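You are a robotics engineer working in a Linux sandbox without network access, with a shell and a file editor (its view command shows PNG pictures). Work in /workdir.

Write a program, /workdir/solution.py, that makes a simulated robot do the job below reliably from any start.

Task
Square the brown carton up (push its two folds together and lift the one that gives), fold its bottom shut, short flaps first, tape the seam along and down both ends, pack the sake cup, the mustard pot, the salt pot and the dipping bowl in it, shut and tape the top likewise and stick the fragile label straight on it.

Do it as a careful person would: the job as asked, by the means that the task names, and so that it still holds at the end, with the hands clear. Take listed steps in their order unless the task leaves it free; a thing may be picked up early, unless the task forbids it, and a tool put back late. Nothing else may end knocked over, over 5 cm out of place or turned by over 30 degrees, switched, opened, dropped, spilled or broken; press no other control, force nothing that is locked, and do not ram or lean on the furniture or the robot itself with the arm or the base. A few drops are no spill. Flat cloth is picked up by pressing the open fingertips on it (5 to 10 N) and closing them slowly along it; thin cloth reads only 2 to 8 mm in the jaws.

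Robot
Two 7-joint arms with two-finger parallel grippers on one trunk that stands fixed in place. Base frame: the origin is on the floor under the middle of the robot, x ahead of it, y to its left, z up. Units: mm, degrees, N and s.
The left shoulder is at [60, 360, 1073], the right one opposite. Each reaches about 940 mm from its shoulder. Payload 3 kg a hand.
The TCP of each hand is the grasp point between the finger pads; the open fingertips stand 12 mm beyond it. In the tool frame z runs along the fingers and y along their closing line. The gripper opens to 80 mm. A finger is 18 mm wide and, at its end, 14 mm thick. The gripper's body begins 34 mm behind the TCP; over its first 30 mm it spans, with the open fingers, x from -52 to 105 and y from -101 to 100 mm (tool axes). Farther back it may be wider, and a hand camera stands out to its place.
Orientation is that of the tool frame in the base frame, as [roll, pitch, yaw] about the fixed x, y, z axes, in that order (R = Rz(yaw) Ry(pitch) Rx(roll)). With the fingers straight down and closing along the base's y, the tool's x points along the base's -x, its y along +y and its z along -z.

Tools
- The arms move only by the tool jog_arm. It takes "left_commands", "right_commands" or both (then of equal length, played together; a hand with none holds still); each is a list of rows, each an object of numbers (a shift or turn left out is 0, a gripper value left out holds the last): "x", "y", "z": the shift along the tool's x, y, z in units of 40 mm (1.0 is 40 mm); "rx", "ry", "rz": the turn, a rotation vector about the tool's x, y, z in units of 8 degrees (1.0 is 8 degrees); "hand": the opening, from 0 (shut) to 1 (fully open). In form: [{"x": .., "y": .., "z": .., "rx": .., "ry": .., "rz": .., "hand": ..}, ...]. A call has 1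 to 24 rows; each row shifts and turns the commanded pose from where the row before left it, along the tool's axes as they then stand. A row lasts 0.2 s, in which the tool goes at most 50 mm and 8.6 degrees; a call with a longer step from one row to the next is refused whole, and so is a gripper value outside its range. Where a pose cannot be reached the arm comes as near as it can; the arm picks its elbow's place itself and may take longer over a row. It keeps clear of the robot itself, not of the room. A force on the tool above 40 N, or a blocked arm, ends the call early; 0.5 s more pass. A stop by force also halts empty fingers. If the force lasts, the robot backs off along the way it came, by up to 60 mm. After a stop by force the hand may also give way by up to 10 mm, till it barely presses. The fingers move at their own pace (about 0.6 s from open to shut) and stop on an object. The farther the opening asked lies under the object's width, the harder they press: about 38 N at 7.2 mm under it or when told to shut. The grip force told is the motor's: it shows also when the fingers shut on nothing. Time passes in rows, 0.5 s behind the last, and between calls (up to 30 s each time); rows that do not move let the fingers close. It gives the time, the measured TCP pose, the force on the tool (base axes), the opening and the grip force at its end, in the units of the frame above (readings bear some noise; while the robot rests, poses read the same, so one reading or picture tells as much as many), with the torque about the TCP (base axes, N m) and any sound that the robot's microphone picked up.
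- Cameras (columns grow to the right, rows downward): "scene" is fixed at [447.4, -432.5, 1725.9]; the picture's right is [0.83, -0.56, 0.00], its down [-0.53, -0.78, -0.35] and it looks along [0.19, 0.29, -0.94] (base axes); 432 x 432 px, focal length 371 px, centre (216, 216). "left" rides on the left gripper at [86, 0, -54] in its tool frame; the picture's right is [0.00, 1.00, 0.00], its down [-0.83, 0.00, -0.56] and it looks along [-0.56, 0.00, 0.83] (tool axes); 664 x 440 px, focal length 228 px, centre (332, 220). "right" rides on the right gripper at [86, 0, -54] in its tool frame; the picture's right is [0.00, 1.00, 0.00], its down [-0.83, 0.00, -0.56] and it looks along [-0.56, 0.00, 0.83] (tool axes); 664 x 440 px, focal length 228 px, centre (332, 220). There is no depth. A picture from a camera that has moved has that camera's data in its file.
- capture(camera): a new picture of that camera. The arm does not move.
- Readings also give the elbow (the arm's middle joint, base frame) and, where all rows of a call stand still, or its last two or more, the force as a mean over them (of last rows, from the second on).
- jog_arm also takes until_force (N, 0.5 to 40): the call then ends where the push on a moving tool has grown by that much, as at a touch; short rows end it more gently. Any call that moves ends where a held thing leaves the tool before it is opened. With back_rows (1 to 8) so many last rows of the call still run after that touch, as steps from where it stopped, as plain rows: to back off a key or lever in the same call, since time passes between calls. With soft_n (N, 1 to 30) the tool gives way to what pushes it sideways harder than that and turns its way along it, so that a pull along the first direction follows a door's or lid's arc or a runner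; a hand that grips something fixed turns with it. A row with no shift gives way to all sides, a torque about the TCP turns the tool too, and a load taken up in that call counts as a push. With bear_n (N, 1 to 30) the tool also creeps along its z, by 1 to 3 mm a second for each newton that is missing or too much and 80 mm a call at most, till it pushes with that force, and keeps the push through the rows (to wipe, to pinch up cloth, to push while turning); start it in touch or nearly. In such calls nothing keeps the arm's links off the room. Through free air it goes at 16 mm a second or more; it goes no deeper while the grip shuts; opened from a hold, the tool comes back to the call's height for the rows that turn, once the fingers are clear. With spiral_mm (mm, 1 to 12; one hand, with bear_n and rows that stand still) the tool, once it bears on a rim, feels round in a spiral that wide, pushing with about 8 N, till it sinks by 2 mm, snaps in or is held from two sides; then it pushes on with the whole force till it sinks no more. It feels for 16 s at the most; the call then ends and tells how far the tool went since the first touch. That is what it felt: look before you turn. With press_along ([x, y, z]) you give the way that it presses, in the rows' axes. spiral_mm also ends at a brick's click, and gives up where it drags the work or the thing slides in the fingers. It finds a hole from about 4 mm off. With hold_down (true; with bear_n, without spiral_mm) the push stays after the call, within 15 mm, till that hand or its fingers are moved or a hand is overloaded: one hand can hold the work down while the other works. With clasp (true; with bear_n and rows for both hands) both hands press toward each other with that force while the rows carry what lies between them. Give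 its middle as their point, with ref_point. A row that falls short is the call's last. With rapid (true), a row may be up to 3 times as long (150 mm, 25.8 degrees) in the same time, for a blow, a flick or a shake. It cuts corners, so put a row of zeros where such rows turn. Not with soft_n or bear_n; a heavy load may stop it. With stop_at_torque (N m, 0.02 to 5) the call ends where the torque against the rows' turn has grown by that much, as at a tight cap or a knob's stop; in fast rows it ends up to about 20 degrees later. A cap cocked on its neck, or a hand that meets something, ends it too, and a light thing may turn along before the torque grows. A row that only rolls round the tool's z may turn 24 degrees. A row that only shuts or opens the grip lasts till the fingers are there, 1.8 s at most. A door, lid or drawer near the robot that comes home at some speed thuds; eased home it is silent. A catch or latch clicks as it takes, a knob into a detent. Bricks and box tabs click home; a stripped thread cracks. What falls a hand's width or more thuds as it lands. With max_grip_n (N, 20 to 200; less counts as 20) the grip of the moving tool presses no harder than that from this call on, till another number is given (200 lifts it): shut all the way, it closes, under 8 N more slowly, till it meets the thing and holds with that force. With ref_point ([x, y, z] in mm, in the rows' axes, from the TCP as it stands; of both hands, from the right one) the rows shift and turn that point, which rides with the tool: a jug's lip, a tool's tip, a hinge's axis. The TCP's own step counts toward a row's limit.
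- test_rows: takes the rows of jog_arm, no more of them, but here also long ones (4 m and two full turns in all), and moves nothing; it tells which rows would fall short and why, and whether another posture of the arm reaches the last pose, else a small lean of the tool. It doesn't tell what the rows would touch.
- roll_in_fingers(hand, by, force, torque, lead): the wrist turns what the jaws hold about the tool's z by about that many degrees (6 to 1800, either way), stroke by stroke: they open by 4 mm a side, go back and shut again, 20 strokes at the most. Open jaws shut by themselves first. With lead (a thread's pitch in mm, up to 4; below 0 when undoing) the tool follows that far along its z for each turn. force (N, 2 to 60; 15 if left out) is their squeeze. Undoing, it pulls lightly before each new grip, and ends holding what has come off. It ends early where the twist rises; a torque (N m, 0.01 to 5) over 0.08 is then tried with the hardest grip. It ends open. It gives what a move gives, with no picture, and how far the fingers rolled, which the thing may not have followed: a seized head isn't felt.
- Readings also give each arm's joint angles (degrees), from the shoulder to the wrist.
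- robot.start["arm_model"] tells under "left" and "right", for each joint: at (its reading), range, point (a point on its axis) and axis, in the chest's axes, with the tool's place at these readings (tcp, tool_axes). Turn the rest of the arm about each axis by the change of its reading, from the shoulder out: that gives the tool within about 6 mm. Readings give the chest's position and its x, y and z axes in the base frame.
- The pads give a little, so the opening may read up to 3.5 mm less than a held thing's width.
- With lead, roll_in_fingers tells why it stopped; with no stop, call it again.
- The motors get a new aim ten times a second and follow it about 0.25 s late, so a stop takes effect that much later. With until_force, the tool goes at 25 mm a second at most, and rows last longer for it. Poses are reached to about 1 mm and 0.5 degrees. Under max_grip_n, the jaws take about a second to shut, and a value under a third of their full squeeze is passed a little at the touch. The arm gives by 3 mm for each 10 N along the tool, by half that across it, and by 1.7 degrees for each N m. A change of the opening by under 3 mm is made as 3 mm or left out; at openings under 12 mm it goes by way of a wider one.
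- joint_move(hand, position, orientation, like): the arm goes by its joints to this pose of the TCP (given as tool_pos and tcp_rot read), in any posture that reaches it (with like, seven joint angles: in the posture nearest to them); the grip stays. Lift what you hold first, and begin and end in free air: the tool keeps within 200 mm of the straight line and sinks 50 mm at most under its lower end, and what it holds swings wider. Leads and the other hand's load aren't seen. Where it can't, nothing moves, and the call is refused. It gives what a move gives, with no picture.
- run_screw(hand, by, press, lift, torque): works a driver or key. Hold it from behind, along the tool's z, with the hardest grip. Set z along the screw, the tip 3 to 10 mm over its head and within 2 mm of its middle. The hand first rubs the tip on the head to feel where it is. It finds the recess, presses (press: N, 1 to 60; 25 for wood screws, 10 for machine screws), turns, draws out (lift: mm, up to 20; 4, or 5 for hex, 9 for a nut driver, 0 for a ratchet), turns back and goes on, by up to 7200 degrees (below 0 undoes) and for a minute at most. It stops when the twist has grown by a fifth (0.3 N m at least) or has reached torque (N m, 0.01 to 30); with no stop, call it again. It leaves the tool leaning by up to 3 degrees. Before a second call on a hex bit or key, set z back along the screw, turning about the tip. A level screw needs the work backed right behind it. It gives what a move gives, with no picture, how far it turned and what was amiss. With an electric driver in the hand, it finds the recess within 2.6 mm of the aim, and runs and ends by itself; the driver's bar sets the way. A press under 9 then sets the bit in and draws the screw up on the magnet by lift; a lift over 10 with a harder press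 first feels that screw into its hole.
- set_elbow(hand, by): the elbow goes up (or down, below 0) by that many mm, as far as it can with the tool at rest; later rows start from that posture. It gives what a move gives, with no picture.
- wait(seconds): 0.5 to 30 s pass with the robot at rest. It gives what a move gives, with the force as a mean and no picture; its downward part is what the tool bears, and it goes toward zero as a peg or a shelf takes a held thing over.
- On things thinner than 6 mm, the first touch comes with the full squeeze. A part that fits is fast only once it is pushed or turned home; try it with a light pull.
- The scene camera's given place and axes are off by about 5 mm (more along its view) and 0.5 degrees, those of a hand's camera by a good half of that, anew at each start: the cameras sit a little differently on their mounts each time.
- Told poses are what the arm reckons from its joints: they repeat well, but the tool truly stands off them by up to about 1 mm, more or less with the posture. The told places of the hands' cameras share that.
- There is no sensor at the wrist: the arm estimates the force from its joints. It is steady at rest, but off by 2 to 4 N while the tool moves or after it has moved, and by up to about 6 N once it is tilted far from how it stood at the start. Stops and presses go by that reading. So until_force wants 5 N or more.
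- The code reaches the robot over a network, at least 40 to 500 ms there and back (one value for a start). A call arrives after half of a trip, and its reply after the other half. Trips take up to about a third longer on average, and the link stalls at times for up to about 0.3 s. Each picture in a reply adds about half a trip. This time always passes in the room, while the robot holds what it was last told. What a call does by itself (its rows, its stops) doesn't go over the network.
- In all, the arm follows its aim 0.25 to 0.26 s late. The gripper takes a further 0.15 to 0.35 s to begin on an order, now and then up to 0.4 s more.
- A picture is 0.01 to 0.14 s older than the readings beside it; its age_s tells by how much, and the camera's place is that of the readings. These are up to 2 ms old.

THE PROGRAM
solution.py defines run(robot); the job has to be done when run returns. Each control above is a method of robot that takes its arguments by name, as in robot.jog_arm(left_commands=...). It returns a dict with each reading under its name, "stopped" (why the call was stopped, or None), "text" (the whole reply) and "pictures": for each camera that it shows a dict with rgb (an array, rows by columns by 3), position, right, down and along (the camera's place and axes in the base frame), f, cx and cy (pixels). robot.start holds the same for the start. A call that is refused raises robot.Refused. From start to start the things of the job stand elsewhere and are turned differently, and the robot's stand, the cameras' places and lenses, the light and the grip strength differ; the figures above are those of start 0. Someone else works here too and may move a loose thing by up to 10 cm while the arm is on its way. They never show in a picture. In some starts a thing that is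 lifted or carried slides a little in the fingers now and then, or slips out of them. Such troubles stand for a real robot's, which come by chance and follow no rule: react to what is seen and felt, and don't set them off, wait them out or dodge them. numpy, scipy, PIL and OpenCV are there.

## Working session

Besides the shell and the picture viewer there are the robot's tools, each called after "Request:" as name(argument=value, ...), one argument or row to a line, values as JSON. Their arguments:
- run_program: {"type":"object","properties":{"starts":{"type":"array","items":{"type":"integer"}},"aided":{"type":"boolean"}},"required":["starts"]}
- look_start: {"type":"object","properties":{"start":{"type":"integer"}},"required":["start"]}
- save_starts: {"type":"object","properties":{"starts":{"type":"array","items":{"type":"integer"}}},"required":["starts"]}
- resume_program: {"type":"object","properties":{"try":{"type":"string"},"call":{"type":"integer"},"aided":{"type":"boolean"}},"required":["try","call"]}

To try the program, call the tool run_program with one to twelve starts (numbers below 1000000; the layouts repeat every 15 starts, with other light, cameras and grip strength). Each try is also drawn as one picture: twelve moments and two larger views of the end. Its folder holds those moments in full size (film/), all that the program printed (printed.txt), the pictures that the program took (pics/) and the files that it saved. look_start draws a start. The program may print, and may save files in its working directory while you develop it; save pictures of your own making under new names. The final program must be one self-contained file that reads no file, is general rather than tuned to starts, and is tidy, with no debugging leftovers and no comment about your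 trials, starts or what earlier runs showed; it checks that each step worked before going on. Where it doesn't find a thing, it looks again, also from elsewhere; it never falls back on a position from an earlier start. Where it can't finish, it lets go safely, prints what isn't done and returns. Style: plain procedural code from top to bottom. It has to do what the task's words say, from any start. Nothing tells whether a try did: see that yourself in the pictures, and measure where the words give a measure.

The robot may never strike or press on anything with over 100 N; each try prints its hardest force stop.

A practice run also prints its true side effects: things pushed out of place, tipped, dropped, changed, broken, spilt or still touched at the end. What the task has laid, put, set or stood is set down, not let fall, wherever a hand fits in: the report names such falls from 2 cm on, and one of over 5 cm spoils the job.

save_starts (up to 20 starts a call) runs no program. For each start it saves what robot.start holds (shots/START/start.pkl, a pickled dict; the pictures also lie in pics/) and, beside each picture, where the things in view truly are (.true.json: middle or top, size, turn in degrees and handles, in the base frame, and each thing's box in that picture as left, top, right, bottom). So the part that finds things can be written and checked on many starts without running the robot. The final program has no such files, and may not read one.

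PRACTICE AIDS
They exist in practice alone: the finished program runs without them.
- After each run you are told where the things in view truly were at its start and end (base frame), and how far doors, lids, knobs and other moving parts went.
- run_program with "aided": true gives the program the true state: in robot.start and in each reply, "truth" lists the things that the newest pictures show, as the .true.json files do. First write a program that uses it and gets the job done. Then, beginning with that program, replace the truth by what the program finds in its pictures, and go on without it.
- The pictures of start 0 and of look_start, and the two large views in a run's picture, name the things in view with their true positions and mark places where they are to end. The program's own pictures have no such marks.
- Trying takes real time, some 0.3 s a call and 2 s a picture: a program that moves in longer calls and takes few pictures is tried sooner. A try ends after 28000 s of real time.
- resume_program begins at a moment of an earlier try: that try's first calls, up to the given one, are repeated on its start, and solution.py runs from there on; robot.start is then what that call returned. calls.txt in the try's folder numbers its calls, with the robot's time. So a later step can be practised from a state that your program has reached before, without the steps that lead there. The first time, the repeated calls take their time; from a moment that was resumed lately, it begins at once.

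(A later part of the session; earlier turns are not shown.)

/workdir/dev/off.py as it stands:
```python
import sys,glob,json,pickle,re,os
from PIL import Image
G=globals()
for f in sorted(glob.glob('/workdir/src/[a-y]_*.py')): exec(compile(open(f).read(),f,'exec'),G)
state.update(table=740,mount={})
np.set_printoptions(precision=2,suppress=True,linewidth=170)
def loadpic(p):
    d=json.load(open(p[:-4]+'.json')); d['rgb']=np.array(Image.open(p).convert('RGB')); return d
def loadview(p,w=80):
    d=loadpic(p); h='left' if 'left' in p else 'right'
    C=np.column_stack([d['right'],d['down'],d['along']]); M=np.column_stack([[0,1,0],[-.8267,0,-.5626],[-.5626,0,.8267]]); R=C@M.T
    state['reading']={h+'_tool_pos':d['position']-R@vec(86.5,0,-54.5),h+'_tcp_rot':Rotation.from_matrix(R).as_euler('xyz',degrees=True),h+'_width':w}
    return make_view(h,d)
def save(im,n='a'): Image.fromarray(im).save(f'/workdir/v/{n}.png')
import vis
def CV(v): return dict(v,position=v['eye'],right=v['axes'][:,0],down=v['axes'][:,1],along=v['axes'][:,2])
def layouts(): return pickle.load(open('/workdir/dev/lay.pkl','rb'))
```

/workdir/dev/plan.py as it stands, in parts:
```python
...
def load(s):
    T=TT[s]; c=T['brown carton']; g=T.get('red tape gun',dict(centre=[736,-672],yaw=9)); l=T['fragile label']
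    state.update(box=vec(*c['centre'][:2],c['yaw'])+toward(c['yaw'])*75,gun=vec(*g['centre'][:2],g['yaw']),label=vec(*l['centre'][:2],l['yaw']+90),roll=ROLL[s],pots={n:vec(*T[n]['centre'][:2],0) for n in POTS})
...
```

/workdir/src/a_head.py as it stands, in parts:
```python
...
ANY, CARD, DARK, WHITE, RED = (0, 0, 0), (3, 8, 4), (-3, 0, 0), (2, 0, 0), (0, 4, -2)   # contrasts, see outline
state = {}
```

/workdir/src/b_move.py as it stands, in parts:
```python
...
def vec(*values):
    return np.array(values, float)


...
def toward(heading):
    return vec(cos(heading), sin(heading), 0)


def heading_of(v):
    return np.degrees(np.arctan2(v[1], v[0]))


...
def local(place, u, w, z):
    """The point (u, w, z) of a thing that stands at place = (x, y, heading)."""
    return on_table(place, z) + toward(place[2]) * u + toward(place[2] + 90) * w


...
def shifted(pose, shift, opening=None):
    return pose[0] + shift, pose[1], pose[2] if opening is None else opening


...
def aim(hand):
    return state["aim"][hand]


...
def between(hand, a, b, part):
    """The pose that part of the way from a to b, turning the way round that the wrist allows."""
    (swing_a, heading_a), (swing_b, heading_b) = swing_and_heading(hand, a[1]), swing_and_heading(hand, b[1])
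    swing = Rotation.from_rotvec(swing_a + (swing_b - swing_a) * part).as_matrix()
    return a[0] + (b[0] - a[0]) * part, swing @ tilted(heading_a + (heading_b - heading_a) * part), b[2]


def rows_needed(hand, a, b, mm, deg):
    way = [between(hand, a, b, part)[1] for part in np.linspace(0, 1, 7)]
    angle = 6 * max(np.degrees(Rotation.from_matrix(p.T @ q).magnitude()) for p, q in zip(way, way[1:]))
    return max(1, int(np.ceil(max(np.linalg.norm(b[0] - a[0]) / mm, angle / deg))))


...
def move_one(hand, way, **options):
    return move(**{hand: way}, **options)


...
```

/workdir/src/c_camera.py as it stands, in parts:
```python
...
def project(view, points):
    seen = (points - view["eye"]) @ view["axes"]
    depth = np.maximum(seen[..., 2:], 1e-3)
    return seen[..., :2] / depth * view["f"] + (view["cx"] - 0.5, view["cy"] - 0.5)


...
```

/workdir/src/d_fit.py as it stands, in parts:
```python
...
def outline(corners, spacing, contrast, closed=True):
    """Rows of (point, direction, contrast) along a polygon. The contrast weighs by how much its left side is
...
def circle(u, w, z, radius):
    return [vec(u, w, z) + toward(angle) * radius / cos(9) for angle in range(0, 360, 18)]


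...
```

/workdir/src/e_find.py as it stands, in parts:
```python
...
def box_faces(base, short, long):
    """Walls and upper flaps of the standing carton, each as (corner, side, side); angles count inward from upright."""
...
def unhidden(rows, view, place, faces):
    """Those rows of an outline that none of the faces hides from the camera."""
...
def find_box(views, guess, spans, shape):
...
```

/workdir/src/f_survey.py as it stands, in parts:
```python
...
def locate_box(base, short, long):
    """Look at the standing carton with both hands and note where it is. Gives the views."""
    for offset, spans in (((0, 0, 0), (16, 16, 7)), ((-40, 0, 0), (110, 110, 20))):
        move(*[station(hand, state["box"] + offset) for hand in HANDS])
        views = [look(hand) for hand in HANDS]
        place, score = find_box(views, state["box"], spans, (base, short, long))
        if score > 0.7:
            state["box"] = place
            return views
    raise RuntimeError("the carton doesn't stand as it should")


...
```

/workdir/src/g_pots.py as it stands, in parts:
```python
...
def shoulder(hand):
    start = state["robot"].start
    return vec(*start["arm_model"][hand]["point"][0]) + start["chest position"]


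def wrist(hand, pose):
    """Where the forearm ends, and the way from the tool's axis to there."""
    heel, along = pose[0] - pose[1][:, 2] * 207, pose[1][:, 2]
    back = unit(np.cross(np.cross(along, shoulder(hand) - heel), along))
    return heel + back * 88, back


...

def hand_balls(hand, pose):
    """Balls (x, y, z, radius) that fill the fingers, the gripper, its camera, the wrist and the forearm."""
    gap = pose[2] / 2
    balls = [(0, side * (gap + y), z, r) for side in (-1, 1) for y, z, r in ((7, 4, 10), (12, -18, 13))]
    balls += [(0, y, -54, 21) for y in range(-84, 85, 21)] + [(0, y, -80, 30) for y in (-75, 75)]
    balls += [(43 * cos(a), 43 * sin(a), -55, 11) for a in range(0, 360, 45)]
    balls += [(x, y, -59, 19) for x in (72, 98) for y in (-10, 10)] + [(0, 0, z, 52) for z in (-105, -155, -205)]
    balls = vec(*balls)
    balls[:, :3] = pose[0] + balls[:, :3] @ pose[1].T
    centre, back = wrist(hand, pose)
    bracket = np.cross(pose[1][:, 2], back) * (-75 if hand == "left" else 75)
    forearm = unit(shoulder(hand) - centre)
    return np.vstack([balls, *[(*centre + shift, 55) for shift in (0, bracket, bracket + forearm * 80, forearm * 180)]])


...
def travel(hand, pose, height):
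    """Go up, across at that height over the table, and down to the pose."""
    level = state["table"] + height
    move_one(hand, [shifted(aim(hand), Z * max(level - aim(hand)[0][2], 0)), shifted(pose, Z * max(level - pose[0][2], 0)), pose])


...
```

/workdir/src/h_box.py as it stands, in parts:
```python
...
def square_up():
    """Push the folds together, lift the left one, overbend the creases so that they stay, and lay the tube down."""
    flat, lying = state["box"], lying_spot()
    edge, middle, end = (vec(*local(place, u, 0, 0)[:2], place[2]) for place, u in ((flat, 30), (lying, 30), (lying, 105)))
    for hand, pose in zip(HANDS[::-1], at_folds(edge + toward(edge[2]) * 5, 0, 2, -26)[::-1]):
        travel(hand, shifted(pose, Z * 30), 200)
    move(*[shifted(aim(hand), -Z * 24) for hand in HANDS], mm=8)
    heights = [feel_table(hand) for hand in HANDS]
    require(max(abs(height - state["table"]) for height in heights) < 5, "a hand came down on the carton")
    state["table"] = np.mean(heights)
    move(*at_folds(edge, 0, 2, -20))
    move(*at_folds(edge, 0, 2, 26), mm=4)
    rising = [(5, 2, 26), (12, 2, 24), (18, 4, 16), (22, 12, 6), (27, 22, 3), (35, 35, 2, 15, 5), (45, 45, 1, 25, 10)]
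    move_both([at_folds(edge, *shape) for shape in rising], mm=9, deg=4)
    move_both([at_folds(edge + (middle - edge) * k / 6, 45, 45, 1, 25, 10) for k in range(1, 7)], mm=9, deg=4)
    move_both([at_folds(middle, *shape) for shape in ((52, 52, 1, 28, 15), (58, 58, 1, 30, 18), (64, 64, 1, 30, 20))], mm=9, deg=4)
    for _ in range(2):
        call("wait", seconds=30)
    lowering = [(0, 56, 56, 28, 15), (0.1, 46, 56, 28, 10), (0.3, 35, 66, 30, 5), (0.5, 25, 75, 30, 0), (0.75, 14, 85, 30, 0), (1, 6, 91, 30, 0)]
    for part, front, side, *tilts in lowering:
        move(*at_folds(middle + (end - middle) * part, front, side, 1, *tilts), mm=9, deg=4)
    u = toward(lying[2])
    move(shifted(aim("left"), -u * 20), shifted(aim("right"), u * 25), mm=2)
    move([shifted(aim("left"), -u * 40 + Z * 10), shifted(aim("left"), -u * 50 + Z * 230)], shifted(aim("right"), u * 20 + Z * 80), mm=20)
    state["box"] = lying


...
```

```bash
cd /workdir; dev/lg 041; cd dev; python3 plan.py; cat kin.py | head -80
```

```text
runs/041_start13
== survey 0
1 survey:9 L[-1,1,1]w80 R[0,-2,1]w80  C[731,-73,742]/-93/0 lw=2 bowl[649,121,757] labe[862,282,815]/-81 feed[887,286,777]/-81 must[718,243,761] gun[821,-478,769]/1 cup[62
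3 survey:10 cap right C[731,-73,742]/-93/0 lw=2
4 survey:9 L[0,0,1]w80 R[0,-1,1]w80  C[731,-73,742]/-93/0 lw=2
6 survey:10 cap right C[731,-73,742]/-93/0 lw=2
7 survey:9 L[-1,-1,0]w80 R[-1,-2,0]w80  C[731,-73,742]/-93/0 lw=2
8 survey:9 L[-1,-2,-1]w80 R[0,-2,-1]w80  C[731,-73,742]/-93/0 lw=2
10 survey:10 cap right C[731,-73,742]/-93/0 lw=2
11 survey:9 L[0,3,0]w80 R[2,-1,1]w80  C[731,-73,742]/-93/0 lw=2
13 survey:10 cap right C[731,-73,742]/-93/0 lw=2
   find_flat [] -> [ 726.9 -148.9  -93.2    0.4]
   find_gun [] -> [ 821.6 -479.1    0.6]
   find_label [] -> [862.5 281.2   9.2]
   find_pot ['dipping bowl'] -> [650. 120.   0.]
   find_pot ['salt pot'] -> [893.   90.2   0. ]
   find_pot ['sake cup'] -> [624.8 234.2   0. ]
   find_pot ['mustard pot'] -> [719.5 241.8   0. ]
== make_room 13
14 stand_aside:3 L[0,2,2]w80 left hand out of reach, approached as far as the arm can: row 2 (row 2: the arm is stretched; short by 27.0 mm and 0.0 degrees) C[731,-73,742
(level - pose[0][2], 0)), pose])
    ~~~~~~~~^^^^^^^^^^^^^^^^^^^^^^^^^^^^^^^^^^^^^^^^^^^^^^^^^^^^^^^^^^^^^^^^^^^^^^^^^^^^^^^^^^^^^^^^^^^^^^^^^^^^^^^^^^^^^^^^^^^^^^
  File "solution.py", line 183, in move_one
    return move(**{hand: way}, **options)
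  File "solution.py", line 176, in move
    require("as was asked" in str(reply["stopped"]), reply["stopped"] or "a pose is out of reach")
    ~~~~~~~^^^^^^^^^^^^^^^^^^^^^^^^^^^^^^^^^^^^^^^^^^^^^^^^^^^^^^^^^^^^^^^^^^^^^^^^^^^^^^^^^^^^^^^
  File "solution.py", line 110, in require
    raise RuntimeError(problem)
RuntimeError: a pose is out of reach

16 run:13 cap right C[731,-73,742]/-93/0 lw=2
17 run:13 cap scene C[731,-73,742]/-93/0 lw=2
0 drag101 dip(639,-90)R180/0:61 sal(787,-99)R180/0:26 | dip(639,12)R360/30:24* mus(655,155)R120/30:16* sal(759,-12)R105/15:12 sal(640,144)R120/30:16* sak(710,59)R330/30:22* 1s
1 drag0 dip(888,-37)R375/45:3 sal(687,32)R180/0:30 mus(776,181)L45/52:4 | dip(667,144)R120/30:8* mus(775,168)L45/52:10 mus(643,156)R120/30:15* sal(715,60)R315/30:29* sak(595,59)R180/30:28* 2s
2 drag0 dip(766,90)L180/0:35 sal(733,301)L75/45:6 | dip(660,120)R360/30:22* mus(576,194)R135/30:25* sal(768,132)R390/30:15* sak(866,35)L0/52:23 sak(640,48)R150/30:35* 1s
3 drag0 | dip(762,151)R390/30:8* mus(667,344)L120/45:6 mus(640,24)R165/30:24* sal(657,258)R390/30:16* sak(661,130)R315/30:24* 1s
4 drag0 sal(793,163)L30/15:22 !!! there is no room to move the dipping bowl 1s
5 drag0 sal(779,75)L180/0:26 sak(624,100)R165/0:25 | sal(614,204)L165/0:23 dip(614,308)L90/45:6 dip(614,216)R375/30:16* mus(709,166)R360/30:20* sal(734,60)R360/30:21* sak(638,108)R135/30:34* 2s
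6 drag26 sal(788,3)R360/15:27 mus(887,-34)R375/52:5 !!! there is no room to move the dipping bowl 1s
7 drag52 sal(910,-175)R360/52:22 sak(678,-4)R180/0:44 !!! there is no room to move the dipping bowl 2s
8 drag57 sak(710,-36)R180/0:72 | dip(596,74)R135/30:23* mus(730,153)L255/0:15 mus(744,132)R390/30:17* sal(636,178)R120/30:5* sak(704,36)R300/30:30* 1s
9 drag35 sak(662,43)R180/0:70 | dip(790,51)R360/30:24* mus(629,248)L90/45:17 mus(737,36)R315/30:22* sal(759,186)L45/52:22 sal(736,36)R375/30:22* sak(641,84)R135/30:35* 1s
10 drag42 mus(783,21)L0/15:24 !!! there is no room to move the salt pot 1s
11 drag66 mus(824,-88)R360/30:15 | dip(711,185)L60/45:5 dip(640,168)R120/30:9* mus(760,96)R360/30:21* sal(781,-2)R345/30:20* sak(650,71)R135/30:37* 1s
12 drag0 sak(728,129)L180/0:62 !!! there is no room to move the mustard pot 1s
13 drag0 | dip(649,121)R330/30:23* mus(718,243)L180/0:32 mus(637,36)R165/30:23* sal(894,91)L0/52:16 sal(637,36)R165/30:22* sak(625,235)R360/30:33* 1s
14 drag83 sak(676,-17)R180/0:25 mus(789,-9)R360/15:28 | dip(722,70)R345/30:13* mus(640,144)R120/30:16* sal(754,163)L45/52:16 sal(688,120)R390/30:21* sak(640,24)R165/30:25* 1s
import numpy as np, pickle
from lib0 import *
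AM=pickle.load(open('/workdir/shots/0/start.pkl','rb'))['arm_model']
CH=A(0,0,1073.2)
def rod(k,a):
    K=np.array([[0,-k[2],k[1]],[k[2],0,-k[0]],[-k[1],k[0],0]]); return np.eye(3)+np.sin(a)*K+(1-np.cos(a))*K@K
M={h:dict(at=np.array(m['at']),pt=np.array(m['point'])+CH,ax=np.array([unit(a) for a in m['axis']]),tcp=np.array(m['tcp'])+CH,R=np.array(m['tool_axes']).T,lim=np.array(m['range'])) for h,m in AM.items()}
def fk(h,q):
    m=M[h]; R=np.eye(3); t=np.zeros(3); P=[];K=[]
    for i in range(7):
        P.append(R@m['pt'][i]+t); K.append(R@m['ax'][i])
        Q=rod(m['ax'][i],np.radians(q[i]-m['at'][i])); t=t+R@(m['pt'][i]-Q@m['pt'][i]); R=R@Q
    return R@m['tcp']+t,R@m['R'],np.array(P),np.array(K)
HOME=A(10,10,0,110,0,60,0)
def ik(h,p,R,q=None,it=60,pull=0.0):
    q=HOME.copy() if q is None else np.array(q,float); lim=M[h]['lim']
    for i in range(it):
        pp,RR,P,K=fk(h,q)
        e=np.r_[(p-pp)/300,Rot.from_matrix(R@RR.T).as_rotvec()]
        if np.linalg.norm(e)<1e-3: break
        J=np.vstack([np.cross(K,pp-P).T/300,K.T]); W=np.ones(7)
        for _ in range(2):
            Jw=J*W; dq=np.degrees(Jw.T@np.linalg.solve(Jw@Jw.T+1e-3*np.eye(6),e))
            bad=((q<=lim[:,0]+1e-6)&(dq<0))|((q>=lim[:,1]-1e-6)&(dq>0))
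            if not bad.any(): break
            W[bad]=0
        dq*=min(1,20/max(abs(dq).max(),1e-9)); q=np.clip(q+dq,lim[:,0],lim[:,1])
    return q,np.linalg.norm(e)*300
def margin(h,q):
    l=M[h]['lim'].copy(); l[3,0]=27
    return min((q-l[:,0]).min(),(l[:,1]-q).min())
def track(h,poses,q=None):
    q=HOME.copy() if q is None else q; out=[]
    cur=fk(h,q)[:2]
    for b in poses:
        worst=0;mg=99
        for p,R,_ in interp(cur,b,nsteps(cur,b,40,8)):
            q,e=ik(h,p,R,q); worst=max(worst,e); mg=min(mg,margin(h,q))
        out.append((q,worst,mg)); cur=b
    return out
if __name__=='__main__':
    print(fk('right',[59,37,-27,118,-29,6,69])[0],fk('left',[35,58,-32,69,-1,59,93])[0])
    # top taping: travel direction angle td, box centre, grip tilt g
    def gunpose(roller,t,up,lam,g,ga=-60):
        f=-up*cs(lam)-t*sn(lam); b=-t*cs(lam)+up*sn(lam); n=np.cross(f,b)
        R=frame(-n*cs(g)+f*sn(g),y=b)
        return roller+f*(ga-143)+b*33,R
    for g in (0,30,50):
      for c in (A(680,-100,840),A(680,-280,840)):
        for td in (180,150,120,90,60):
            t=rot(Z,td)@X
            P=[gunpose(c-t*117+Z*40,t,Z,10,g),gunpose(c-t*117-Z*50,t,Z,10,g),gunpose(c-t*105+Z*12,t,Z,15,g),gunpose(c+t*105+Z*12,t,Z,50,g),gunpose(c+t*117-Z*60,t,Z,50,g)]
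            o=track('right',P)
            print(g,c[1],td,' | '.join(f"{e:.0f}/{m:.0f}" for q,e,m in o),o[1][0].round(),o[4][0].round(),P[4][0].round())
```

View /workdir/runs/041_start13/film.png

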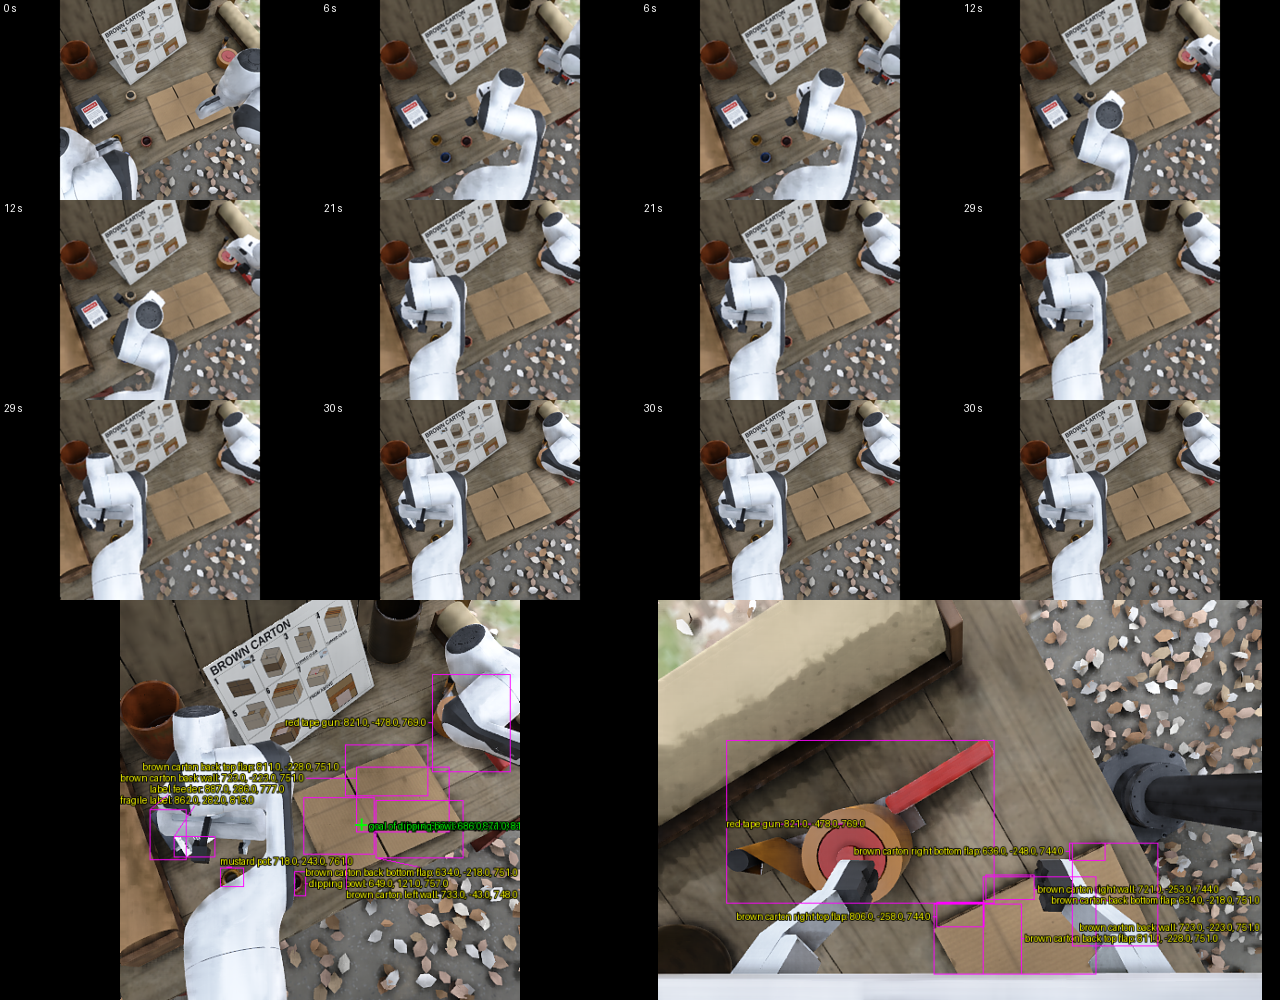

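```bash
cd /workdir; python3 - <<'E'
p='src/g_pots.py'; s=open(p).read()
s=s.replace('''    level = state["table"] + height
    move_one(hand, [shifted(aim(hand), Z * max(level - aim(hand)[0][2], 0)), shifted(pose, Z * max(level - pose[0][2], 0)), pose])
''','''    up, over = (shifted(end, Z * max(state["table"] + height - end[0][2], 0)) for end in (aim(hand), pose))
    count = (rows_needed(hand, up, over, 35, 7.5) + 2) // 3
    move_one(hand, [drawn_in(hand, between(hand, up, over, k / count) if k else up) for k in range(count + 1)] + [pose])
''')
s=s.replace('''def hand_balls(''','''def drawn_in(hand, pose):
    """The pose, moved toward the robot if the arm doesn't reach it."""
    while np.linalg.norm(arm := wrist(hand, pose)[0] - shoulder(hand)) > 715:
        pose = shifted(pose, -3 * toward(heading_of(arm)))
    return pose


def hand_balls(''')
open(p,'w').write(s)
E
cd dev; ./build
```

```text
built 1171
```

Request:
run_program(
  starts=[13],
  aided=true,
)

```text
start 13: the program ran to its end; ended at 193 s after 60 calls; force stops 0; side effects: none; picture: runs/042_start13/film.png
truly, at the start (base frame, mm): brown carton middle [731.0, -73.0, 742.0], turned -93.0 degrees; sake cup middle [625.0, 235.0, 760.0], turned 134.0 degrees; brown carton inside top [686.0, -71.0, 818.0], turned -93.0 degrees; mustard pot middle [718.0, 243.0, 761.0], turned -49.0 degrees; salt pot middle [894.0, 91.0, 759.0], turned -24.0 degrees; dipping bowl middle [649.0, 121.0, 757.0], turned 172.0 degrees; fragile label middle [862.0, 282.0, 815.0], turned -81.0 degrees; brown carton back bottom flap middle [634.0, -218.0, 751.0], turned to 0.0 degrees (shut 90.0, open 0.0); brown carton front bottom flap middle [642.0, -68.0, 742.0], turned to 0.0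 degrees (shut 90.0, open 0.0); brown carton left bottom flap middle [648.0, -39.0, 748.0], turned to 0.0 degrees (shut 90.0, open 0.0); brown carton back wall middle [723.0, -223.0, 751.0], turned to 178.0 degrees (shut 90.0, open 0.0); brown carton left wall middle [733.0, -43.0, 748.0], turned to 2.0 degrees (shut 90.0, open 0.0); brown carton back top flap middle [811.0, -228.0, 751.0], turned to 0.0 degrees (shut 90.0, open 0.0); label feeder middle [887.0, 286.0, 777.0], turned -81.0 degrees; brown carton left top flap middle [817.0, -48.0, 748.0], turned to 0.0 degrees (shut 90.0, open 0.0); brown carton front top flap middle [820.0, -78.0, 742.0], turned to 0.0 degrees (shut 90.0, open 0.0)
truly, at the end (base frame, mm): brown carton middle [596.0, -160.0, 866.0], turned -90.0 degrees; sake cup middle [625.0, 235.0, 760.0], turned 134.0 degrees; brown carton inside top [673.0, -160.0, 911.0], turned -90.0 degrees; mustard pot middle [718.0, 243.0, 761.0], turned -49.0 degrees; salt pot middle [894.0, 91.0, 759.0], turned -24.0 degrees; dipping bowl middle [649.0, 121.0, 757.0], turned 172.0 degrees; fragile label middle [862.0, 282.0, 815.0], turned -81.0 degrees; brown carton left bottom flap middle [673.0, -62.0, 951.0], turned to 0.0 degrees (shut 90.0, open 0.0); brown carton right bottom flap middle [672.0, -275.0, 951.0], turned to -0.0 degrees (shut 90.0, open 0.0); brown carton front bottom flap middle [596.0, -160.0, 955.0], turned to -0.0 degrees (shut 90.0, open 0.0); brown carton left wall middle [673.0, -62.0, 866.0], turned to 83.3 degrees (shut 90.0, open 0.0); brown carton right wall middle [672.0, -275.0, 866.0], turned to 83.3 degrees (shut 90.0, open 0.0); brown carton back bottom flap middle [749.0, -177.0, 955.0], turned to 0.1 degrees (shut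 90.0, open 0.0); brown carton left top flap middle [673.0, -62.0, 782.0], turned to 0.0 degrees (shut 90.0, open 0.0); brown carton right top flap middle [672.0, -275.0, 782.0], turned to 0.0 degrees (shut 90.0, open 0.0); brown carton front top flap middle [596.0, -160.0, 778.0], turned to 0.4 degrees (shut 90.0, open 0.0)
truly, parts that move: brown carton back bottom flap turns from 90 (shut) to 0 (open) degrees: 0 at the start, -0.9 to 0.2 on the way, 0.1 at the end; brown carton front bottom flap turns from 90 (shut) to 0 (open) degrees: 0 at the start, 0 to 0 on the way, -0 at the end; brown carton left bottom flap turns from 90 (shut) to 0 (open) degrees: 0 at the start, 0 to 0 on the way, 0 at the end; brown carton back wall turns from 90 (shut) to 0 (open) degrees: 178 at the start, 51 to 178 on the way, 96.7 at the end; brown carton left wall turns from 90 (shut) to 0 (open) degrees: 2 at the start, 2 to 129 on the way, 83.3 at the end; brown carton back top flap turns from 90 (shut) to 0 (open) degrees: 0 at the start, 0 to 0.4 on the way, 0.4 at the end; brown carton left top flap turns from 90 (shut) to 0 (open) degrees: 0 at the start, 0 to 0 on the way, 0 at the end; brown carton front top flap turns from 90 (shut) to 0 (open) degrees: 0 at the start, 0 to 0.4 on the way, 0.4 at the end
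FAILED in close_bottom 57 RuntimeError("the carton doesn't stand as it should")
```

```bash
cd /workdir; dev/lg 042 '== make_room'
```

```text
runs/042_start13
== make_room 13
14 stand_aside:3 L[0,1,0]w80  C[731,-73,742]/-93/0
15 locate_flat:2 R[-1,-1,0]w80  C[731,-73,742]/-93/0 lw=2
16 locate_flat:3 cap right C[731,-73,742]/-93/0 lw=2
   find_flat [] -> [ 726.9 -148.6  -93.1    0. ]
== square_up 16
17 square_up:5 R[0,-2,1]w50  C[731,-73,742]/-93/0 lw=2
18 square_up:5 L[-1,-1,1]w50  C[731,-73,742]/-93/0 lw=2
19 square_up:6 L[-2,1,0]w50 R[0,-2,1]w50  C[731,-73,742]/-93/0 lw=2
20 feel_table:2 L[-2,0,1]w50 stopped in row 10 (left hand): the force on the tool changed by as much as was asked; the commanded pose now lies on the row's lin C[731,-73,
21 feel_table:4 L[-2,0,0]w50  C[731,-73,742]/-93/0 lw=2
   feel_table ['left'] -> 740.5
22 feel_table:2 R[0,-1,2]w50 stopped in row 12 (right hand): the force on the tool changed by as much as was asked; the commanded pose now lies on the row's li C[731,-73,
23 feel_table:4 R[1,-1,0]w50  C[731,-73,742]/-93/0 lw=2
   feel_table ['right'] -> 740.6
24 square_up:10 L[-2,0,1]w50 R[1,-1,0]w50  C[731,-73,742]/-93/0 lw=2
25 square_up:11 L[1,24,3]w50 R[-2,-23,0]w50  C[731,-80,742]/-93/0 lw=2
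26 square_up:13 L[0,1,-1]w50 R[-1,-3,0]w50  C[729,-103,815]/-93/44 lw=90
27 square_up:14 L[-2,-1,-1]w50 R[1,-3,0]w50  C[639,-187,815]/-40/45 lw=91
28 square_up:14 L[-1,0,0]w50 R[1,-1,0]w50  C[620,-220,815]/-25/44 lw=91
29 square_up:15 L[-1,-2,-2]w50 R[1,-4,-1]w50  C[646,-232,835]/-25/63 lw=129
30 square_up:17 L[-1,-2,-2]w50 R[1,-4,-1]w50  C[646,-232,835]/-25/63 lw=129
31 square_up:17 L[-1,-2,-2]w50 R[1,-4,-1]w50  C[646,-232,835]/-25/63 lw=129
32 square_up:20 L[0,-4,-1]w50 R[0,-2,1]w50  C[634,-227,827]/-25/55 lw=113
33 square_up:20 L[-2,-2,0]w50 R[0,-2,1]w50  C[628,-224,816]/-25/46 lw=103
34 square_up:20 L[-1,-3,-2]w50 R[1,-2,1]w50  C[631,-225,801]/-25/34 lw=102
35 square_up:20 L[-1,-2,-1]w50 R[0,0,0]w50  C[637,-228,785]/-25/24 lw=101
36 square_up:20 L[-2,-2,-2]w50 R[2,-1,1]w50  C[659,-238,764]/-25/12 lw=104
37 square_up:20 L[0,-1,0]w50 R[1,-1,0]w50  C[686,-251,751]/-25/5 lw=109
38 square_up:22 L[0,-2,-1]w50 R[1,-1,0]w50  C[685,-250,742]/-25/0 lw=93
39 square_up:23 L[0,-1,-1]w50 R[-1,-2,0]w50  C[684,-250,742]/-25/0 lw=84
== stand_up 39
40 stand_up:2 L[0,0,1]w80 R[1,-2,0]w80  C[684,-250,742]/-25/0 lw=84
42 stand_up:4 cap right C[684,-250,742]/-25/0 lw=84
43 stand_aside:3 L[0,0,0]w80  C[684,-250,742]/-25/0 lw=84
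44 stand_up:10 R[-3,-3,-4]w60  C[684,-250,742]/-25/0 lw=84
45 stand_up:11 R[-5,-3,-5]w60  C[684,-250,742]/-25/0 lw=84
46 stand_up:12 R[-5,-3,-5]w3  C[684,-251,742]/-25/0 lw=84
47 stand_up:18 R[-1,-1,1]w3  C[601,-186,866]/-85/81 lw=83
48 stand_up:18 R[0,-1,0]w3  C[596,-160,866]/-90/89 lw=84
49 stand_up:19 R[0,-1,7]w3  C[596,-160,867]/-90/90 lw=83
50 stand_up:20 R[0,-1,0]w40  C[596,-160,866]/-90/90 lw=83
51 stand_up:21 R[0,1,0]w40  C[596,-160,866]/-90/90 lw=83
== close_bottom 51
52 locate_box:3 L[0,0,0]w80 R[0,-1,-1]w80  C[596,-160,866]/-90/90 lw=83
54 locate_box:4 cap right C[596,-160,866]/-90/90 lw=83
   find_box [] -> (([ 673.8, -169.9,  -89.7]), (0.5200355858042731)) true (([ 672.8, -160. ,  -90. ]), ([ 673., -160.,  911.]))
55 locate_box:3 L[0,-1,1]w80 R[0,0,0]w80  C[596,-160,866]/-90/90 lw=83
57 locate_box:4 cap right C[596,-160,866]/-90/90 lw=83
   find_box [] -> (([ 674.5, -165.9,  -89.9]), (0.5492619038499965)) true (([ 672.8, -160. ,  -90. ]), ([ 673., -160.,  911.]))
Traceback (most recent call last):
  File "solution.py", line 1165, in run
    say('==',n,D['n']); globals()[n]()
                        ~~~~~~~~~~~~^^
  File "solution.py", line 1067, in close_bottom
    locate_box(SKIRT, 0, 0)
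    ~~~~~~~~~~^^^^^^^^^^^^^
  File "solution.py", line 482, in locate_box
    raise RuntimeError("the carton doesn't stand as it should")
RuntimeError: the carton doesn't stand as it should

59 run:13 cap right C[596,-160,866]/-90/90 lw=83
60 run:13 cap scene C[596,-160,866]/-90/90 lw=83
```

```bash
cd /workdir; ls -la --time-style=full-iso runs/042_start13 | head -20; ls runs/042_start13/pics | grep png | tail -12; sed -n 28,34p runs/042_start13/calls.txt | cut -c1-150; cat dev/vis.py | head -40
```

```text
total 1644
drwxr-xr-x  4 agent agent    4096 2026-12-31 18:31:42.322662262 +0000 .
drwxr-xr-x 56 agent agent    4096 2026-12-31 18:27:49.746653762 +0000 ..
-rw-r--r--  1 agent agent    1182 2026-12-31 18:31:17.509064399 +0000 at_close_bottom.pkl
-rw-r--r--  1 agent agent    1182 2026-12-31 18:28:15.046182644 +0000 at_make_room.pkl
-rw-r--r--  1 agent agent    1182 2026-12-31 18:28:24.096131115 +0000 at_square_up.pkl
-rw-r--r--  1 agent agent    1182 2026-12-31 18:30:45.537230004 +0000 at_stand_up.pkl
-rw-r--r--  1 agent agent     496 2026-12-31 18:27:50.775414701 +0000 at_survey.pkl
-rw-r--r--  1 agent agent    1090 1970-01-01 00:00:00.000000000 +0000 calls.txt
-rw-r--r--  1 agent agent   16714 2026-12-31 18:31:29.967368276 +0000 dev.pkl
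drwxr-xr-x  2 agent agent    4096 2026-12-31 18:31:42.310662262 +0000 film
-rw-r--r--  1 agent agent 1548924 1970-01-01 00:00:00.000000000 +0000 film.png
-rw-r--r--  1 agent agent    5235 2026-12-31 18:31:29.962661811 +0000 log.txt
drwxr-xr-x  2 agent agent    4096 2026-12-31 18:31:29.957666057 +0000 pics
-rw-r--r--  1 agent agent      80 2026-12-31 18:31:26.618661688 +0000 printed.txt
-rw-r--r--  1 agent agent   55749 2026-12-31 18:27:49.751824482 +0000 solution.py
015_left.png
016_right.png
020_right.png
054_left.png
055_right.png
069_left.png
070_right.png
072_left.png
073_right.png
074_left.png
076_right.png
077_scene.png
28 69.5 s jog_arm
29 72.1 s jog_arm
30 102.8 s wait
31 133.5 s wait
32 135.0 s jog_arm
33 136.5 s jog_arm
34 138.0 s jog_arm
import numpy as np, cv2, json
from PIL import Image
def load(p):
    p=p[:-4] if p.endswith('.png') else p
    d=json.load(open(p+'.json'))
    for k in ('position','right','down','along'): d[k]=np.array(d[k],float)
    d['rgb']=np.array(Image.open(p+'.png').convert('RGB')); return d
def proj(c,P):
    d=np.asarray(P,float)-c['position']; z=d@c['along']
    return np.stack([c['cx']+c['f']*(d@c['right'])/z,c['cy']+c['f']*(d@c['down'])/z],-1)
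def ray(c,u,v):
    d=c['along']+c['right']*(u-c['cx'])/c['f']+c['down']*(v-c['cy'])/c['f']; return d/np.linalg.norm(d)
def onz(c,u,v,z):
    d=ray(c,u,v); return c['position']+d*(z-c['position'][2])/d[2]
def rect(c,o,a,b,ar,br,s,grid=20):
    """columns along a, rows along -b"""
    aa=np.arange(ar[0],ar[1],1/s); bb=np.arange(br[1],br[0],-1/s)
    P=np.asarray(o,float)+aa[None,:,None]*a+bb[:,None,None]*b
    uv=(proj(c,P)-.5).astype(np.float32)
    uv[(P-c['position'])@c['along']<1]=-1
    im=cv2.remap(c['rgb'],uv[...,0],uv[...,1],cv2.INTER_CUBIC)
    if grid:
        ov=im.copy()
        for t in range(int(np.ceil(ar[0]/grid))*grid,int(ar[1]),grid):
            x=int((t-ar[0])*s); cv2.line(ov,(x,0),(x,im.shape[0]),(0,255,255),1)
        for t in range(int(np.ceil(br[0]/grid))*grid,int(br[1]),grid):
            y=int((br[1]-t)*s); cv2.line(ov,(0,y),(im.shape[1],y),(0,255,255),1)
        im=cv2.addWeighted(im,.75,ov,.25,0)
        for t in range(int(np.ceil(ar[0]/grid))*grid,int(ar[1]),grid):
            cv2.putText(im,str(t),(int((t-ar[0])*s)+1,10),0,.35,(255,255,0),1)
        for t in range(int(np.ceil(br[0]/grid))*grid,int(br[1]),grid):
            cv2.putText(im,str(t),(0,int((br[1]-t)*s)-1),0,.35,(255,255,0),1)
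    return im
def save(im,n='a'): Image.fromarray(im).save(f'/workdir/v/{n}.png')
def tri(obs):
    M=np.zeros((3,3));b=np.zeros(3)
    for c,u,v in obs:
        d=ray(c,u,v); Q=np.eye(3)-np.outer(d,d); M+=Q; b+=Q@c['position']
    return np.linalg.solve(M,b)
```

```bash
cd /workdir/dev; cat > ob.py <<'E'
# ob.py run picL picR base short long [x y yaw]: overlay of find_box
from off import *
def setup(run,stage=None):
    d=glob.glob(f'/workdir/runs/{run}*')[0]; f=sorted(glob.glob(d+'/at_*.pkl'),key=lambda p:pickle.load(open(p,'rb'))['n'])[-1] if stage is None else f'{d}/at_{stage}.pkl'
    state.update(pickle.load(open(f,'rb'))); return d
def overlay(v,rows,place,s=2,col=(0,255,255)):
    im=cv2.resize(v['rgb'],None,fx=s,fy=s,interpolation=cv2.INTER_CUBIC)
    P=project(v,np.array([local(place,*r[:3]) for r in rows]))
    for p in P: cv2.circle(im,tuple(np.round((p+.5)*s-.5).astype(int)),1,col,-1)
    c=((P.min(0)+P.max(0))/2*s).astype(int); x0=np.clip(c[0]-300,0,im.shape[1]-600); y0=np.clip(c[1]-280,0,im.shape[0]-560)
    return im[y0:y0+560,x0:x0+600]
if __name__=='__main__':
    a=sys.argv; d=setup(a[1]); views=[loadview(glob.glob(f'{d}/pics/{n}_*.png')[0]) for n in a[2:4]]; shape=list(map(float,a[4:7]))
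    g=vec(*a[7:10]) if len(a)>7 else state['box']
    place,score=find_box(views,g,(16,16,7),shape)[:2]; print(place,score)
    walls,flaps=box_faces(*shape)
    rows=np.vstack([outline([c + b, c, c + a], 10, ANY, False) for c, a, b in walls]+[outline([c, c + b, c + a + b, c + a], 10, ANY, False) for c, a, b in flaps])
    save(np.hstack([overlay(v,unhidden(rows,v,place,walls+flaps),place) for v in views]))
E
python3 ob.py 042 069 070 71.5 0 0
```

```text
[ 673.75 -169.75  -89.73] 0.5183017309955513
```

View /workdir/v/a.png

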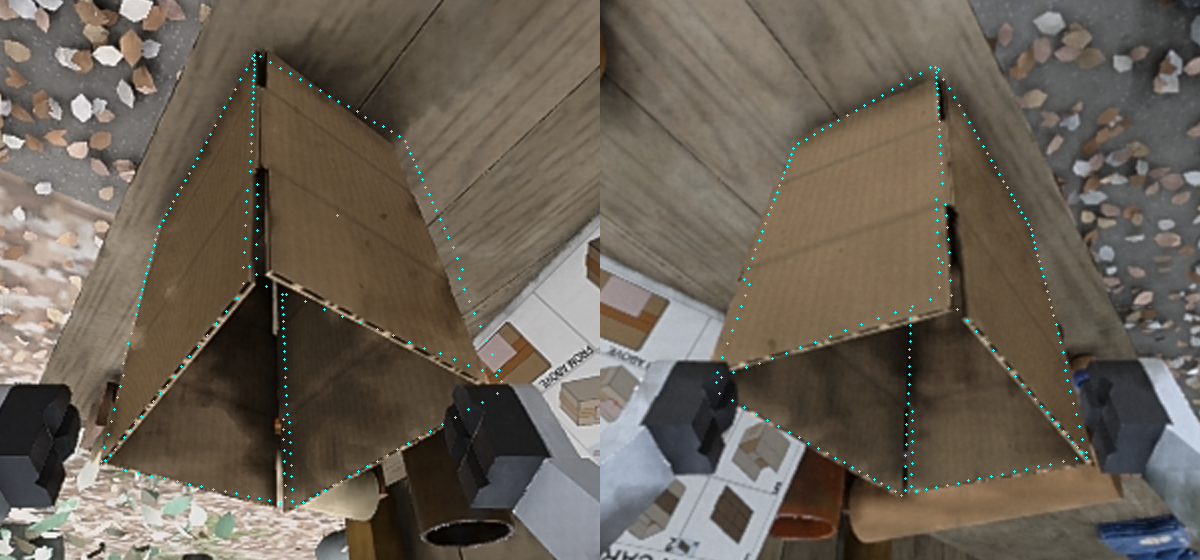

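```bash
cd /workdir; python3 - <<'E'
p='src/h_box.py'; s=open(p).read()
s=s.replace('''(64, 64, 1, 30, 20))], mm=9, deg=4)
    for _ in range(2):''','''(65.5, 65.5, 1, 30, 20))], mm=9, deg=4)
    for _ in range(4):''')
open(p,'w').write(s)
p='src/f_survey.py'; s=open(p).read()
s=s.replace("if score > 0.7:","if score > 0.45:")
open(p,'w').write(s)
E
sed -i "s/sed 's\/stopped: the push.*TOUCH\/'/sed 's\/stopped in row \\\\([0-9]*\\\\) (.*as was asked; the commanded pose now lies on the row.s [a-z]*\/TOUCH\\\\1\/'/" dev/lg; cat dev/lg; cd dev; ./build from=042:square_up
```

```text
#!/bin/bash
# lg [run] [from-pattern] [to-pattern]
cd /workdir; d=$(ls -d runs/${1}* | tail -1); [ -d runs/$1 ] && [ -n "$1" ] && d=runs/$1; echo $d
sed -n "/${2:-.}/,/${3:-NEVER}/p" $d/log.txt | grep -v ' cap left' | sed 's/stopped in row \([0-9]*\) (.*as was asked; the commanded pose now lies on the row.s [a-z]*/TOUCH\1/' | cut -c1-${W:-170}
resume 042_start13 call 16
built 1171
```

Request:
resume_program(
  try="042_start13",
  call=16,
  aided=true,
)

```text
start 13: the program ran to its end; ended at 368 s after 66 calls; force stops 1, the hardest at 45 N; side effects: pk carton back bottom is still touched; pk carton front bottom is still touched; picture: runs/043_start13/film.png
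truly, at the start (base frame, mm): brown carton middle [731.0, -73.0, 742.0], turned -93.0 degrees; sake cup middle [625.0, 235.0, 760.0], turned 134.0 degrees; brown carton inside top [686.0, -71.0, 818.0], turned -93.0 degrees; mustard pot middle [718.0, 243.0, 761.0], turned -49.0 degrees; salt pot middle [894.0, 91.0, 759.0], turned -24.0 degrees; dipping bowl middle [649.0, 121.0, 757.0], turned 172.0 degrees; fragile label middle [862.0, 282.0, 815.0], turned -81.0 degrees; brown carton back bottom flap middle [634.0, -218.0, 751.0], turned to 0.0 degrees (shut 90.0, open 0.0); brown carton front bottom flap middle [642.0, -68.0, 742.0], turned to 0.0 degrees (shut 90.0, open 0.0); brown carton left bottom flap middle [648.0, -39.0, 748.0], turned to 0.0 degrees (shut 90.0, open 0.0); brown carton back wall middle [723.0, -223.0, 751.0], turned to 178.0 degrees (shut 90.0, open 0.0); brown carton left wall middle [733.0, -43.0, 748.0], turned to 2.0 degrees (shut 90.0, open 0.0); brown carton back top flap middle [811.0, -228.0, 751.0], turned to 0.0 degrees (shut 90.0, open 0.0); label feeder middle [887.0, 286.0, 777.0], turned -81.0 degrees; brown carton left top flap middle [817.0, -48.0, 748.0], turned to 0.0 degrees (shut 90.0, open 0.0); brown carton front top flap middle [820.0, -78.0, 742.0], turned to 0.0 degrees (shut 90.0, open 0.0)
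truly, at the end (base frame, mm): brown carton middle [650.0, -251.0, 867.0], turned -20.0 degrees; sake cup middle [625.0, 235.0, 760.0], turned 134.0 degrees; brown carton inside top [676.0, -179.0, 911.0], turned -20.0 degrees; mustard pot middle [718.0, 243.0, 761.0], turned -49.0 degrees; salt pot middle [894.0, 91.0, 759.0], turned -24.0 degrees; dipping bowl middle [649.0, 121.0, 757.0], turned 172.0 degrees; fragile label middle [862.0, 282.0, 815.0], turned -81.0 degrees; brown carton front bottom flap middle [652.0, -245.0, 955.0], turned to 9.3 degrees (shut 90.0, open 0.0); brown carton back bottom flap middle [701.0, -113.0, 955.0], turned to 9.1 degrees (shut 90.0, open 0.0); brown carton back wall middle [703.0, -107.0, 866.0], turned to 90.1 degrees (shut 90.0, open 0.0); brown carton right bottom flap middle [742.0, -203.0, 924.0], turned to 74.4 degrees (shut 90.0, open 0.0); brown carton left bottom flap middle [610.0, -155.0, 924.0], turned to 73.0 degrees (shut 90.0, open 0.0); brown carton left wall middle [576.0, -142.0, 867.0], turned to 89.9 degrees (shut 90.0, open 0.0); brown carton front top flap middle [650.0, -252.0, 778.0], turned to -1.0 degrees (shut 90.0, open 0.0); brown carton back top flap middle [702.0, -108.0, 778.0], turned to 2.0 degrees (shut 90.0, open 0.0); brown carton right top flap middle [777.0, -216.0, 782.0], turned to -0.0 degrees (shut 90.0, open 0.0)
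truly, parts that move: brown carton back bottom flap turns from 90 (shut) to 0 (open) degrees: 0 at the start, -1.2 to 9.1 on the way, 9.1 at the end; brown carton front bottom flap turns from 90 (shut) to 0 (open) degrees: 0 at the start, -0.1 to 9.3 on the way, 9.3 at the end; brown carton left bottom flap turns from 90 (shut) to 0 (open) degrees: 0 at the start, 0 to 121.2 on the way, 73 at the end; brown carton back wall turns from 90 (shut) to 0 (open) degrees: 178 at the start, 48.1 to 178 on the way, 90.1 at the end; brown carton left wall turns from 90 (shut) to 0 (open) degrees: 2 at the start, 2 to 131.9 on the way, 89.9 at the end; brown carton back top flap turns from 90 (shut) to 0 (open) degrees: 0 at the start, 0 to 2 on the way, 2 at the end; brown carton left top flap turns from 90 (shut) to 0 (open) degrees: 0 at the start, 0 to 0 on the way, 0 at the end; brown carton front top flap turns from 90 (shut) to 0 (open) degrees: 0 at the start, -1 to 0.5 on the way, -1 at the end
FAILED in close_bottom 79 RuntimeError('stopped in row 13 (right hand): the force on the tool passed its limit at 45 N (the readings are from after the stop); the commanded pose is now the measured one')
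```

```bash
cd /workdir; dev/lg 043 'square_up:15'
```

```text
runs/043_start13
29 square_up:15 L[-1,-2,-2]w50 R[1,-4,0]w50  C[649,-234,836]/-25/64 lw=132
30 square_up:17 L[-1,-2,-2]w50 R[1,-4,0]w50  C[648,-234,836]/-25/65 lw=132
31 square_up:17 L[-1,-2,-2]w50 R[1,-4,0]w50  C[648,-234,836]/-25/65 lw=132
32 square_up:17 L[-1,-2,-2]w50 R[1,-4,0]w50  C[648,-234,836]/-25/65 lw=132
33 square_up:17 L[-1,-2,-2]w50 R[1,-4,0]w50  C[648,-234,836]/-25/65 lw=132
34 square_up:20 L[-2,-2,-1]w50 R[0,-2,1]w50  C[633,-227,828]/-25/56 lw=113
35 square_up:20 L[-1,-1,0]w50 R[0,-2,1]w50  C[627,-224,816]/-25/45 lw=103
36 square_up:20 L[0,-1,-1]w50 R[0,-2,2]w50  C[631,-225,801]/-25/34 lw=102
37 square_up:20 L[0,-3,-1]w50 R[2,-2,0]w50  C[635,-228,785]/-25/24 lw=101
38 square_up:20 L[-3,-3,-1]w50 R[3,-2,2]w50  C[658,-238,765]/-25/13 lw=104
39 square_up:20 L[-1,-2,0]w50 R[2,-2,2]w50  C[686,-252,752]/-25/5 lw=108
40 square_up:22 L[-1,-2,1]w50 R[0,-2,1]w50  C[686,-252,742]/-25/0 lw=93
41 square_up:23 L[-1,-3,-1]w50 R[0,-1,0]w50  C[686,-251,742]/-25/0 lw=88
== stand_up 41
42 stand_up:2 L[0,-1,-1]w80 R[-1,-2,-1]w80  C[686,-251,742]/-25/0 lw=88
44 stand_up:4 cap right C[686,-251,742]/-25/0 lw=88
45 stand_aside:3 L[-1,-1,0]w80  C[686,-251,742]/-25/0 lw=88
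46 stand_up:10 R[-3,-4,-5]w60  C[686,-251,742]/-25/0 lw=88
47 stand_up:11 R[-4,-3,-4]w60  C[686,-251,742]/-25/0 lw=88
48 stand_up:12 R[-4,-3,-4]w3  C[686,-252,742]/-25/0 lw=88
49 stand_up:18 R[0,0,-1]w3  C[601,-199,866]/-84/81 lw=87
50 stand_up:18 R[1,-1,1]w3  C[596,-174,867]/-90/89 lw=87
51 stand_up:19 R[0,1,8]w3  C[595,-174,867]/-90/90 lw=87
52 stand_up:20 R[1,-1,2]w40  C[595,-173,866]/-90/90 lw=86
53 stand_up:21 R[0,-1,0]w40  C[595,-173,866]/-90/90 lw=86
== close_bottom 53
54 locate_box:3 L[-1,0,0]w80 R[1,-2,0]w80  C[595,-173,866]/-90/90 lw=86
56 locate_box:4 cap right C[595,-173,866]/-90/90 lw=86
   find_box [] -> (([ 673.1, -179.6,  -90.1]), (0.6131699219444662)) true (([ 671.8, -173. ,  -90. ]), ([ 672., -173.,  911.]))
57 fold_short_flaps:12 L[0,-3,-6]w60 R[-4,-2,-3]w60  C[595,-173,866]/-90/90 lw=86
58 fold_short_flaps:12 L[0,-4,-5]w60 R[-4,-2,-2]w60  C[595,-173,866]/-90/90 lw=86
59 fold_short_flaps:13 L[-1,-5,0]w60 R[-4,-3,0]w60  C[595,-180,866]/-90/90 lb=93 lw=89 rb=94
60 fold_short_flaps:14 L[0,0,3]w60 R[-2,-5,1]w60  C[596,-179,866]/-90/90 lb=121 lw=89 rb=123
61 fold_short_flaps:16 L[-1,0,3]w60 R[-2,-5,1]w60  C[596,-179,866]/-90/90 lb=121 lw=89 rb=124
62 fold_short_flaps:16 L[-1,0,3]w60 R[-2,-5,1]w60  C[596,-179,866]/-90/90 lb=121 lw=89 rb=124
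63 fold_short_flaps:17 L[-1,-3,-5]w60 R[-4,-2,-4]w60  C[596,-179,866]/-90/90 lb=73 lw=89 rb=74
64 fold_short_flaps:18 L[-1,-3,-4]w60 R[-2,-4,-4]w60  C[596,-179,866]/-90/90 lb=73 lw=89 rb=74
65 locate_box:3 L[0,0,1]w80 R[-1,-2,0]w80  C[596,-179,866]/-90/90 lb=73 lw=89 rb=74
67 locate_box:4 cap right C[596,-179,866]/-90/90 lb=73 lw=89 rb=74
   find_box [] -> (([ 673.2, -181.4,  -89.4]), (0.6360213427668804)) true (([ 672.8, -179. ,  -90. ]), ([ 673., -179.,  911.]))
68 stand_aside:3 L[0,0,1]w80  C[596,-179,866]/-90/90 lb=73 lw=89 rb=74
69 turn_box:11 R[0,-2,1]w45  C[596,-179,866]/-90/90 lb=73 lw=89 rb=74
70 turn_box:12 R[0,-1,0]w45  C[596,-179,866]/-90/90 lb=73 lw=89 rb=74
71 turn_box:13 R[0,-1,0]w3  C[596,-179,866]/-89/90 lb=73 lw=88 rb=74
72 turn_box:14 R[-1,-2,1]w3  C[642,-251,867]/-20/90 lb=73 lw=87 rb=74
73 turn_box:15 R[0,-2,0]w43  C[643,-252,866]/-20/90 lb=73 lw=87 rb=74
74 turn_box:16 R[1,-2,0]w43  C[643,-252,866]/-20/90 lb=73 lw=87 rb=74
75 locate_box:3 L[0,-1,-1]w80 R[-1,-2,-1]w80  C[643,-252,866]/-20/90 lb=73 lw=87 rb=74
77 locate_box:4 cap right C[643,-252,866]/-20/90 lb=73 lw=87 rb=74
   find_box [] -> (([ 670.5, -180.5,  -20.2]), (0.6560856554682754)) true (([ 669.3, -179.9,  -20. ]), ([ 669., -180.,  911.]))
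78 fold_long_flaps:6 L[-1,-1,-1]w70 R[-3,-2,-2]w70  C[643,-252,866]/-20/90 lb=73 lw=87 rb=74
79 fold_long_flaps:7 L[1,2,-1]w70 R[-3,-6,0]w70 stopped in row 13 (right hand): the force on the tool passed its limit at 45 N (the readings are from after the stop); the
^^^^^^^^^^^^^
  File "solution.py", line 753, in move_both
    return move(*map(list, zip(*pairs)), **options)
  File "solution.py", line 176, in move
    require("as was asked" in str(reply["stopped"]), reply["stopped"] or "a pose is out of reach")
    ~~~~~~~^^^^^^^^^^^^^^^^^^^^^^^^^^^^^^^^^^^^^^^^^^^^^^^^^^^^^^^^^^^^^^^^^^^^^^^^^^^^^^^^^^^^^^^
  File "solution.py", line 110, in require
    raise RuntimeError(problem)
RuntimeError: stopped in row 13 (right hand): the force on the tool passed its limit at 45 N (the readings are from after the stop); the commanded pose is now the measure

81 run:13 cap right C[650,-251,867]/-20/90 bb=9 bt=2 fb=9 lb=73 lw=90
82 run:13 cap scene C[650,-251,867]/-20/90 bb=9 bt=2 fb=9 lb=73 lw=90 rb=74
```

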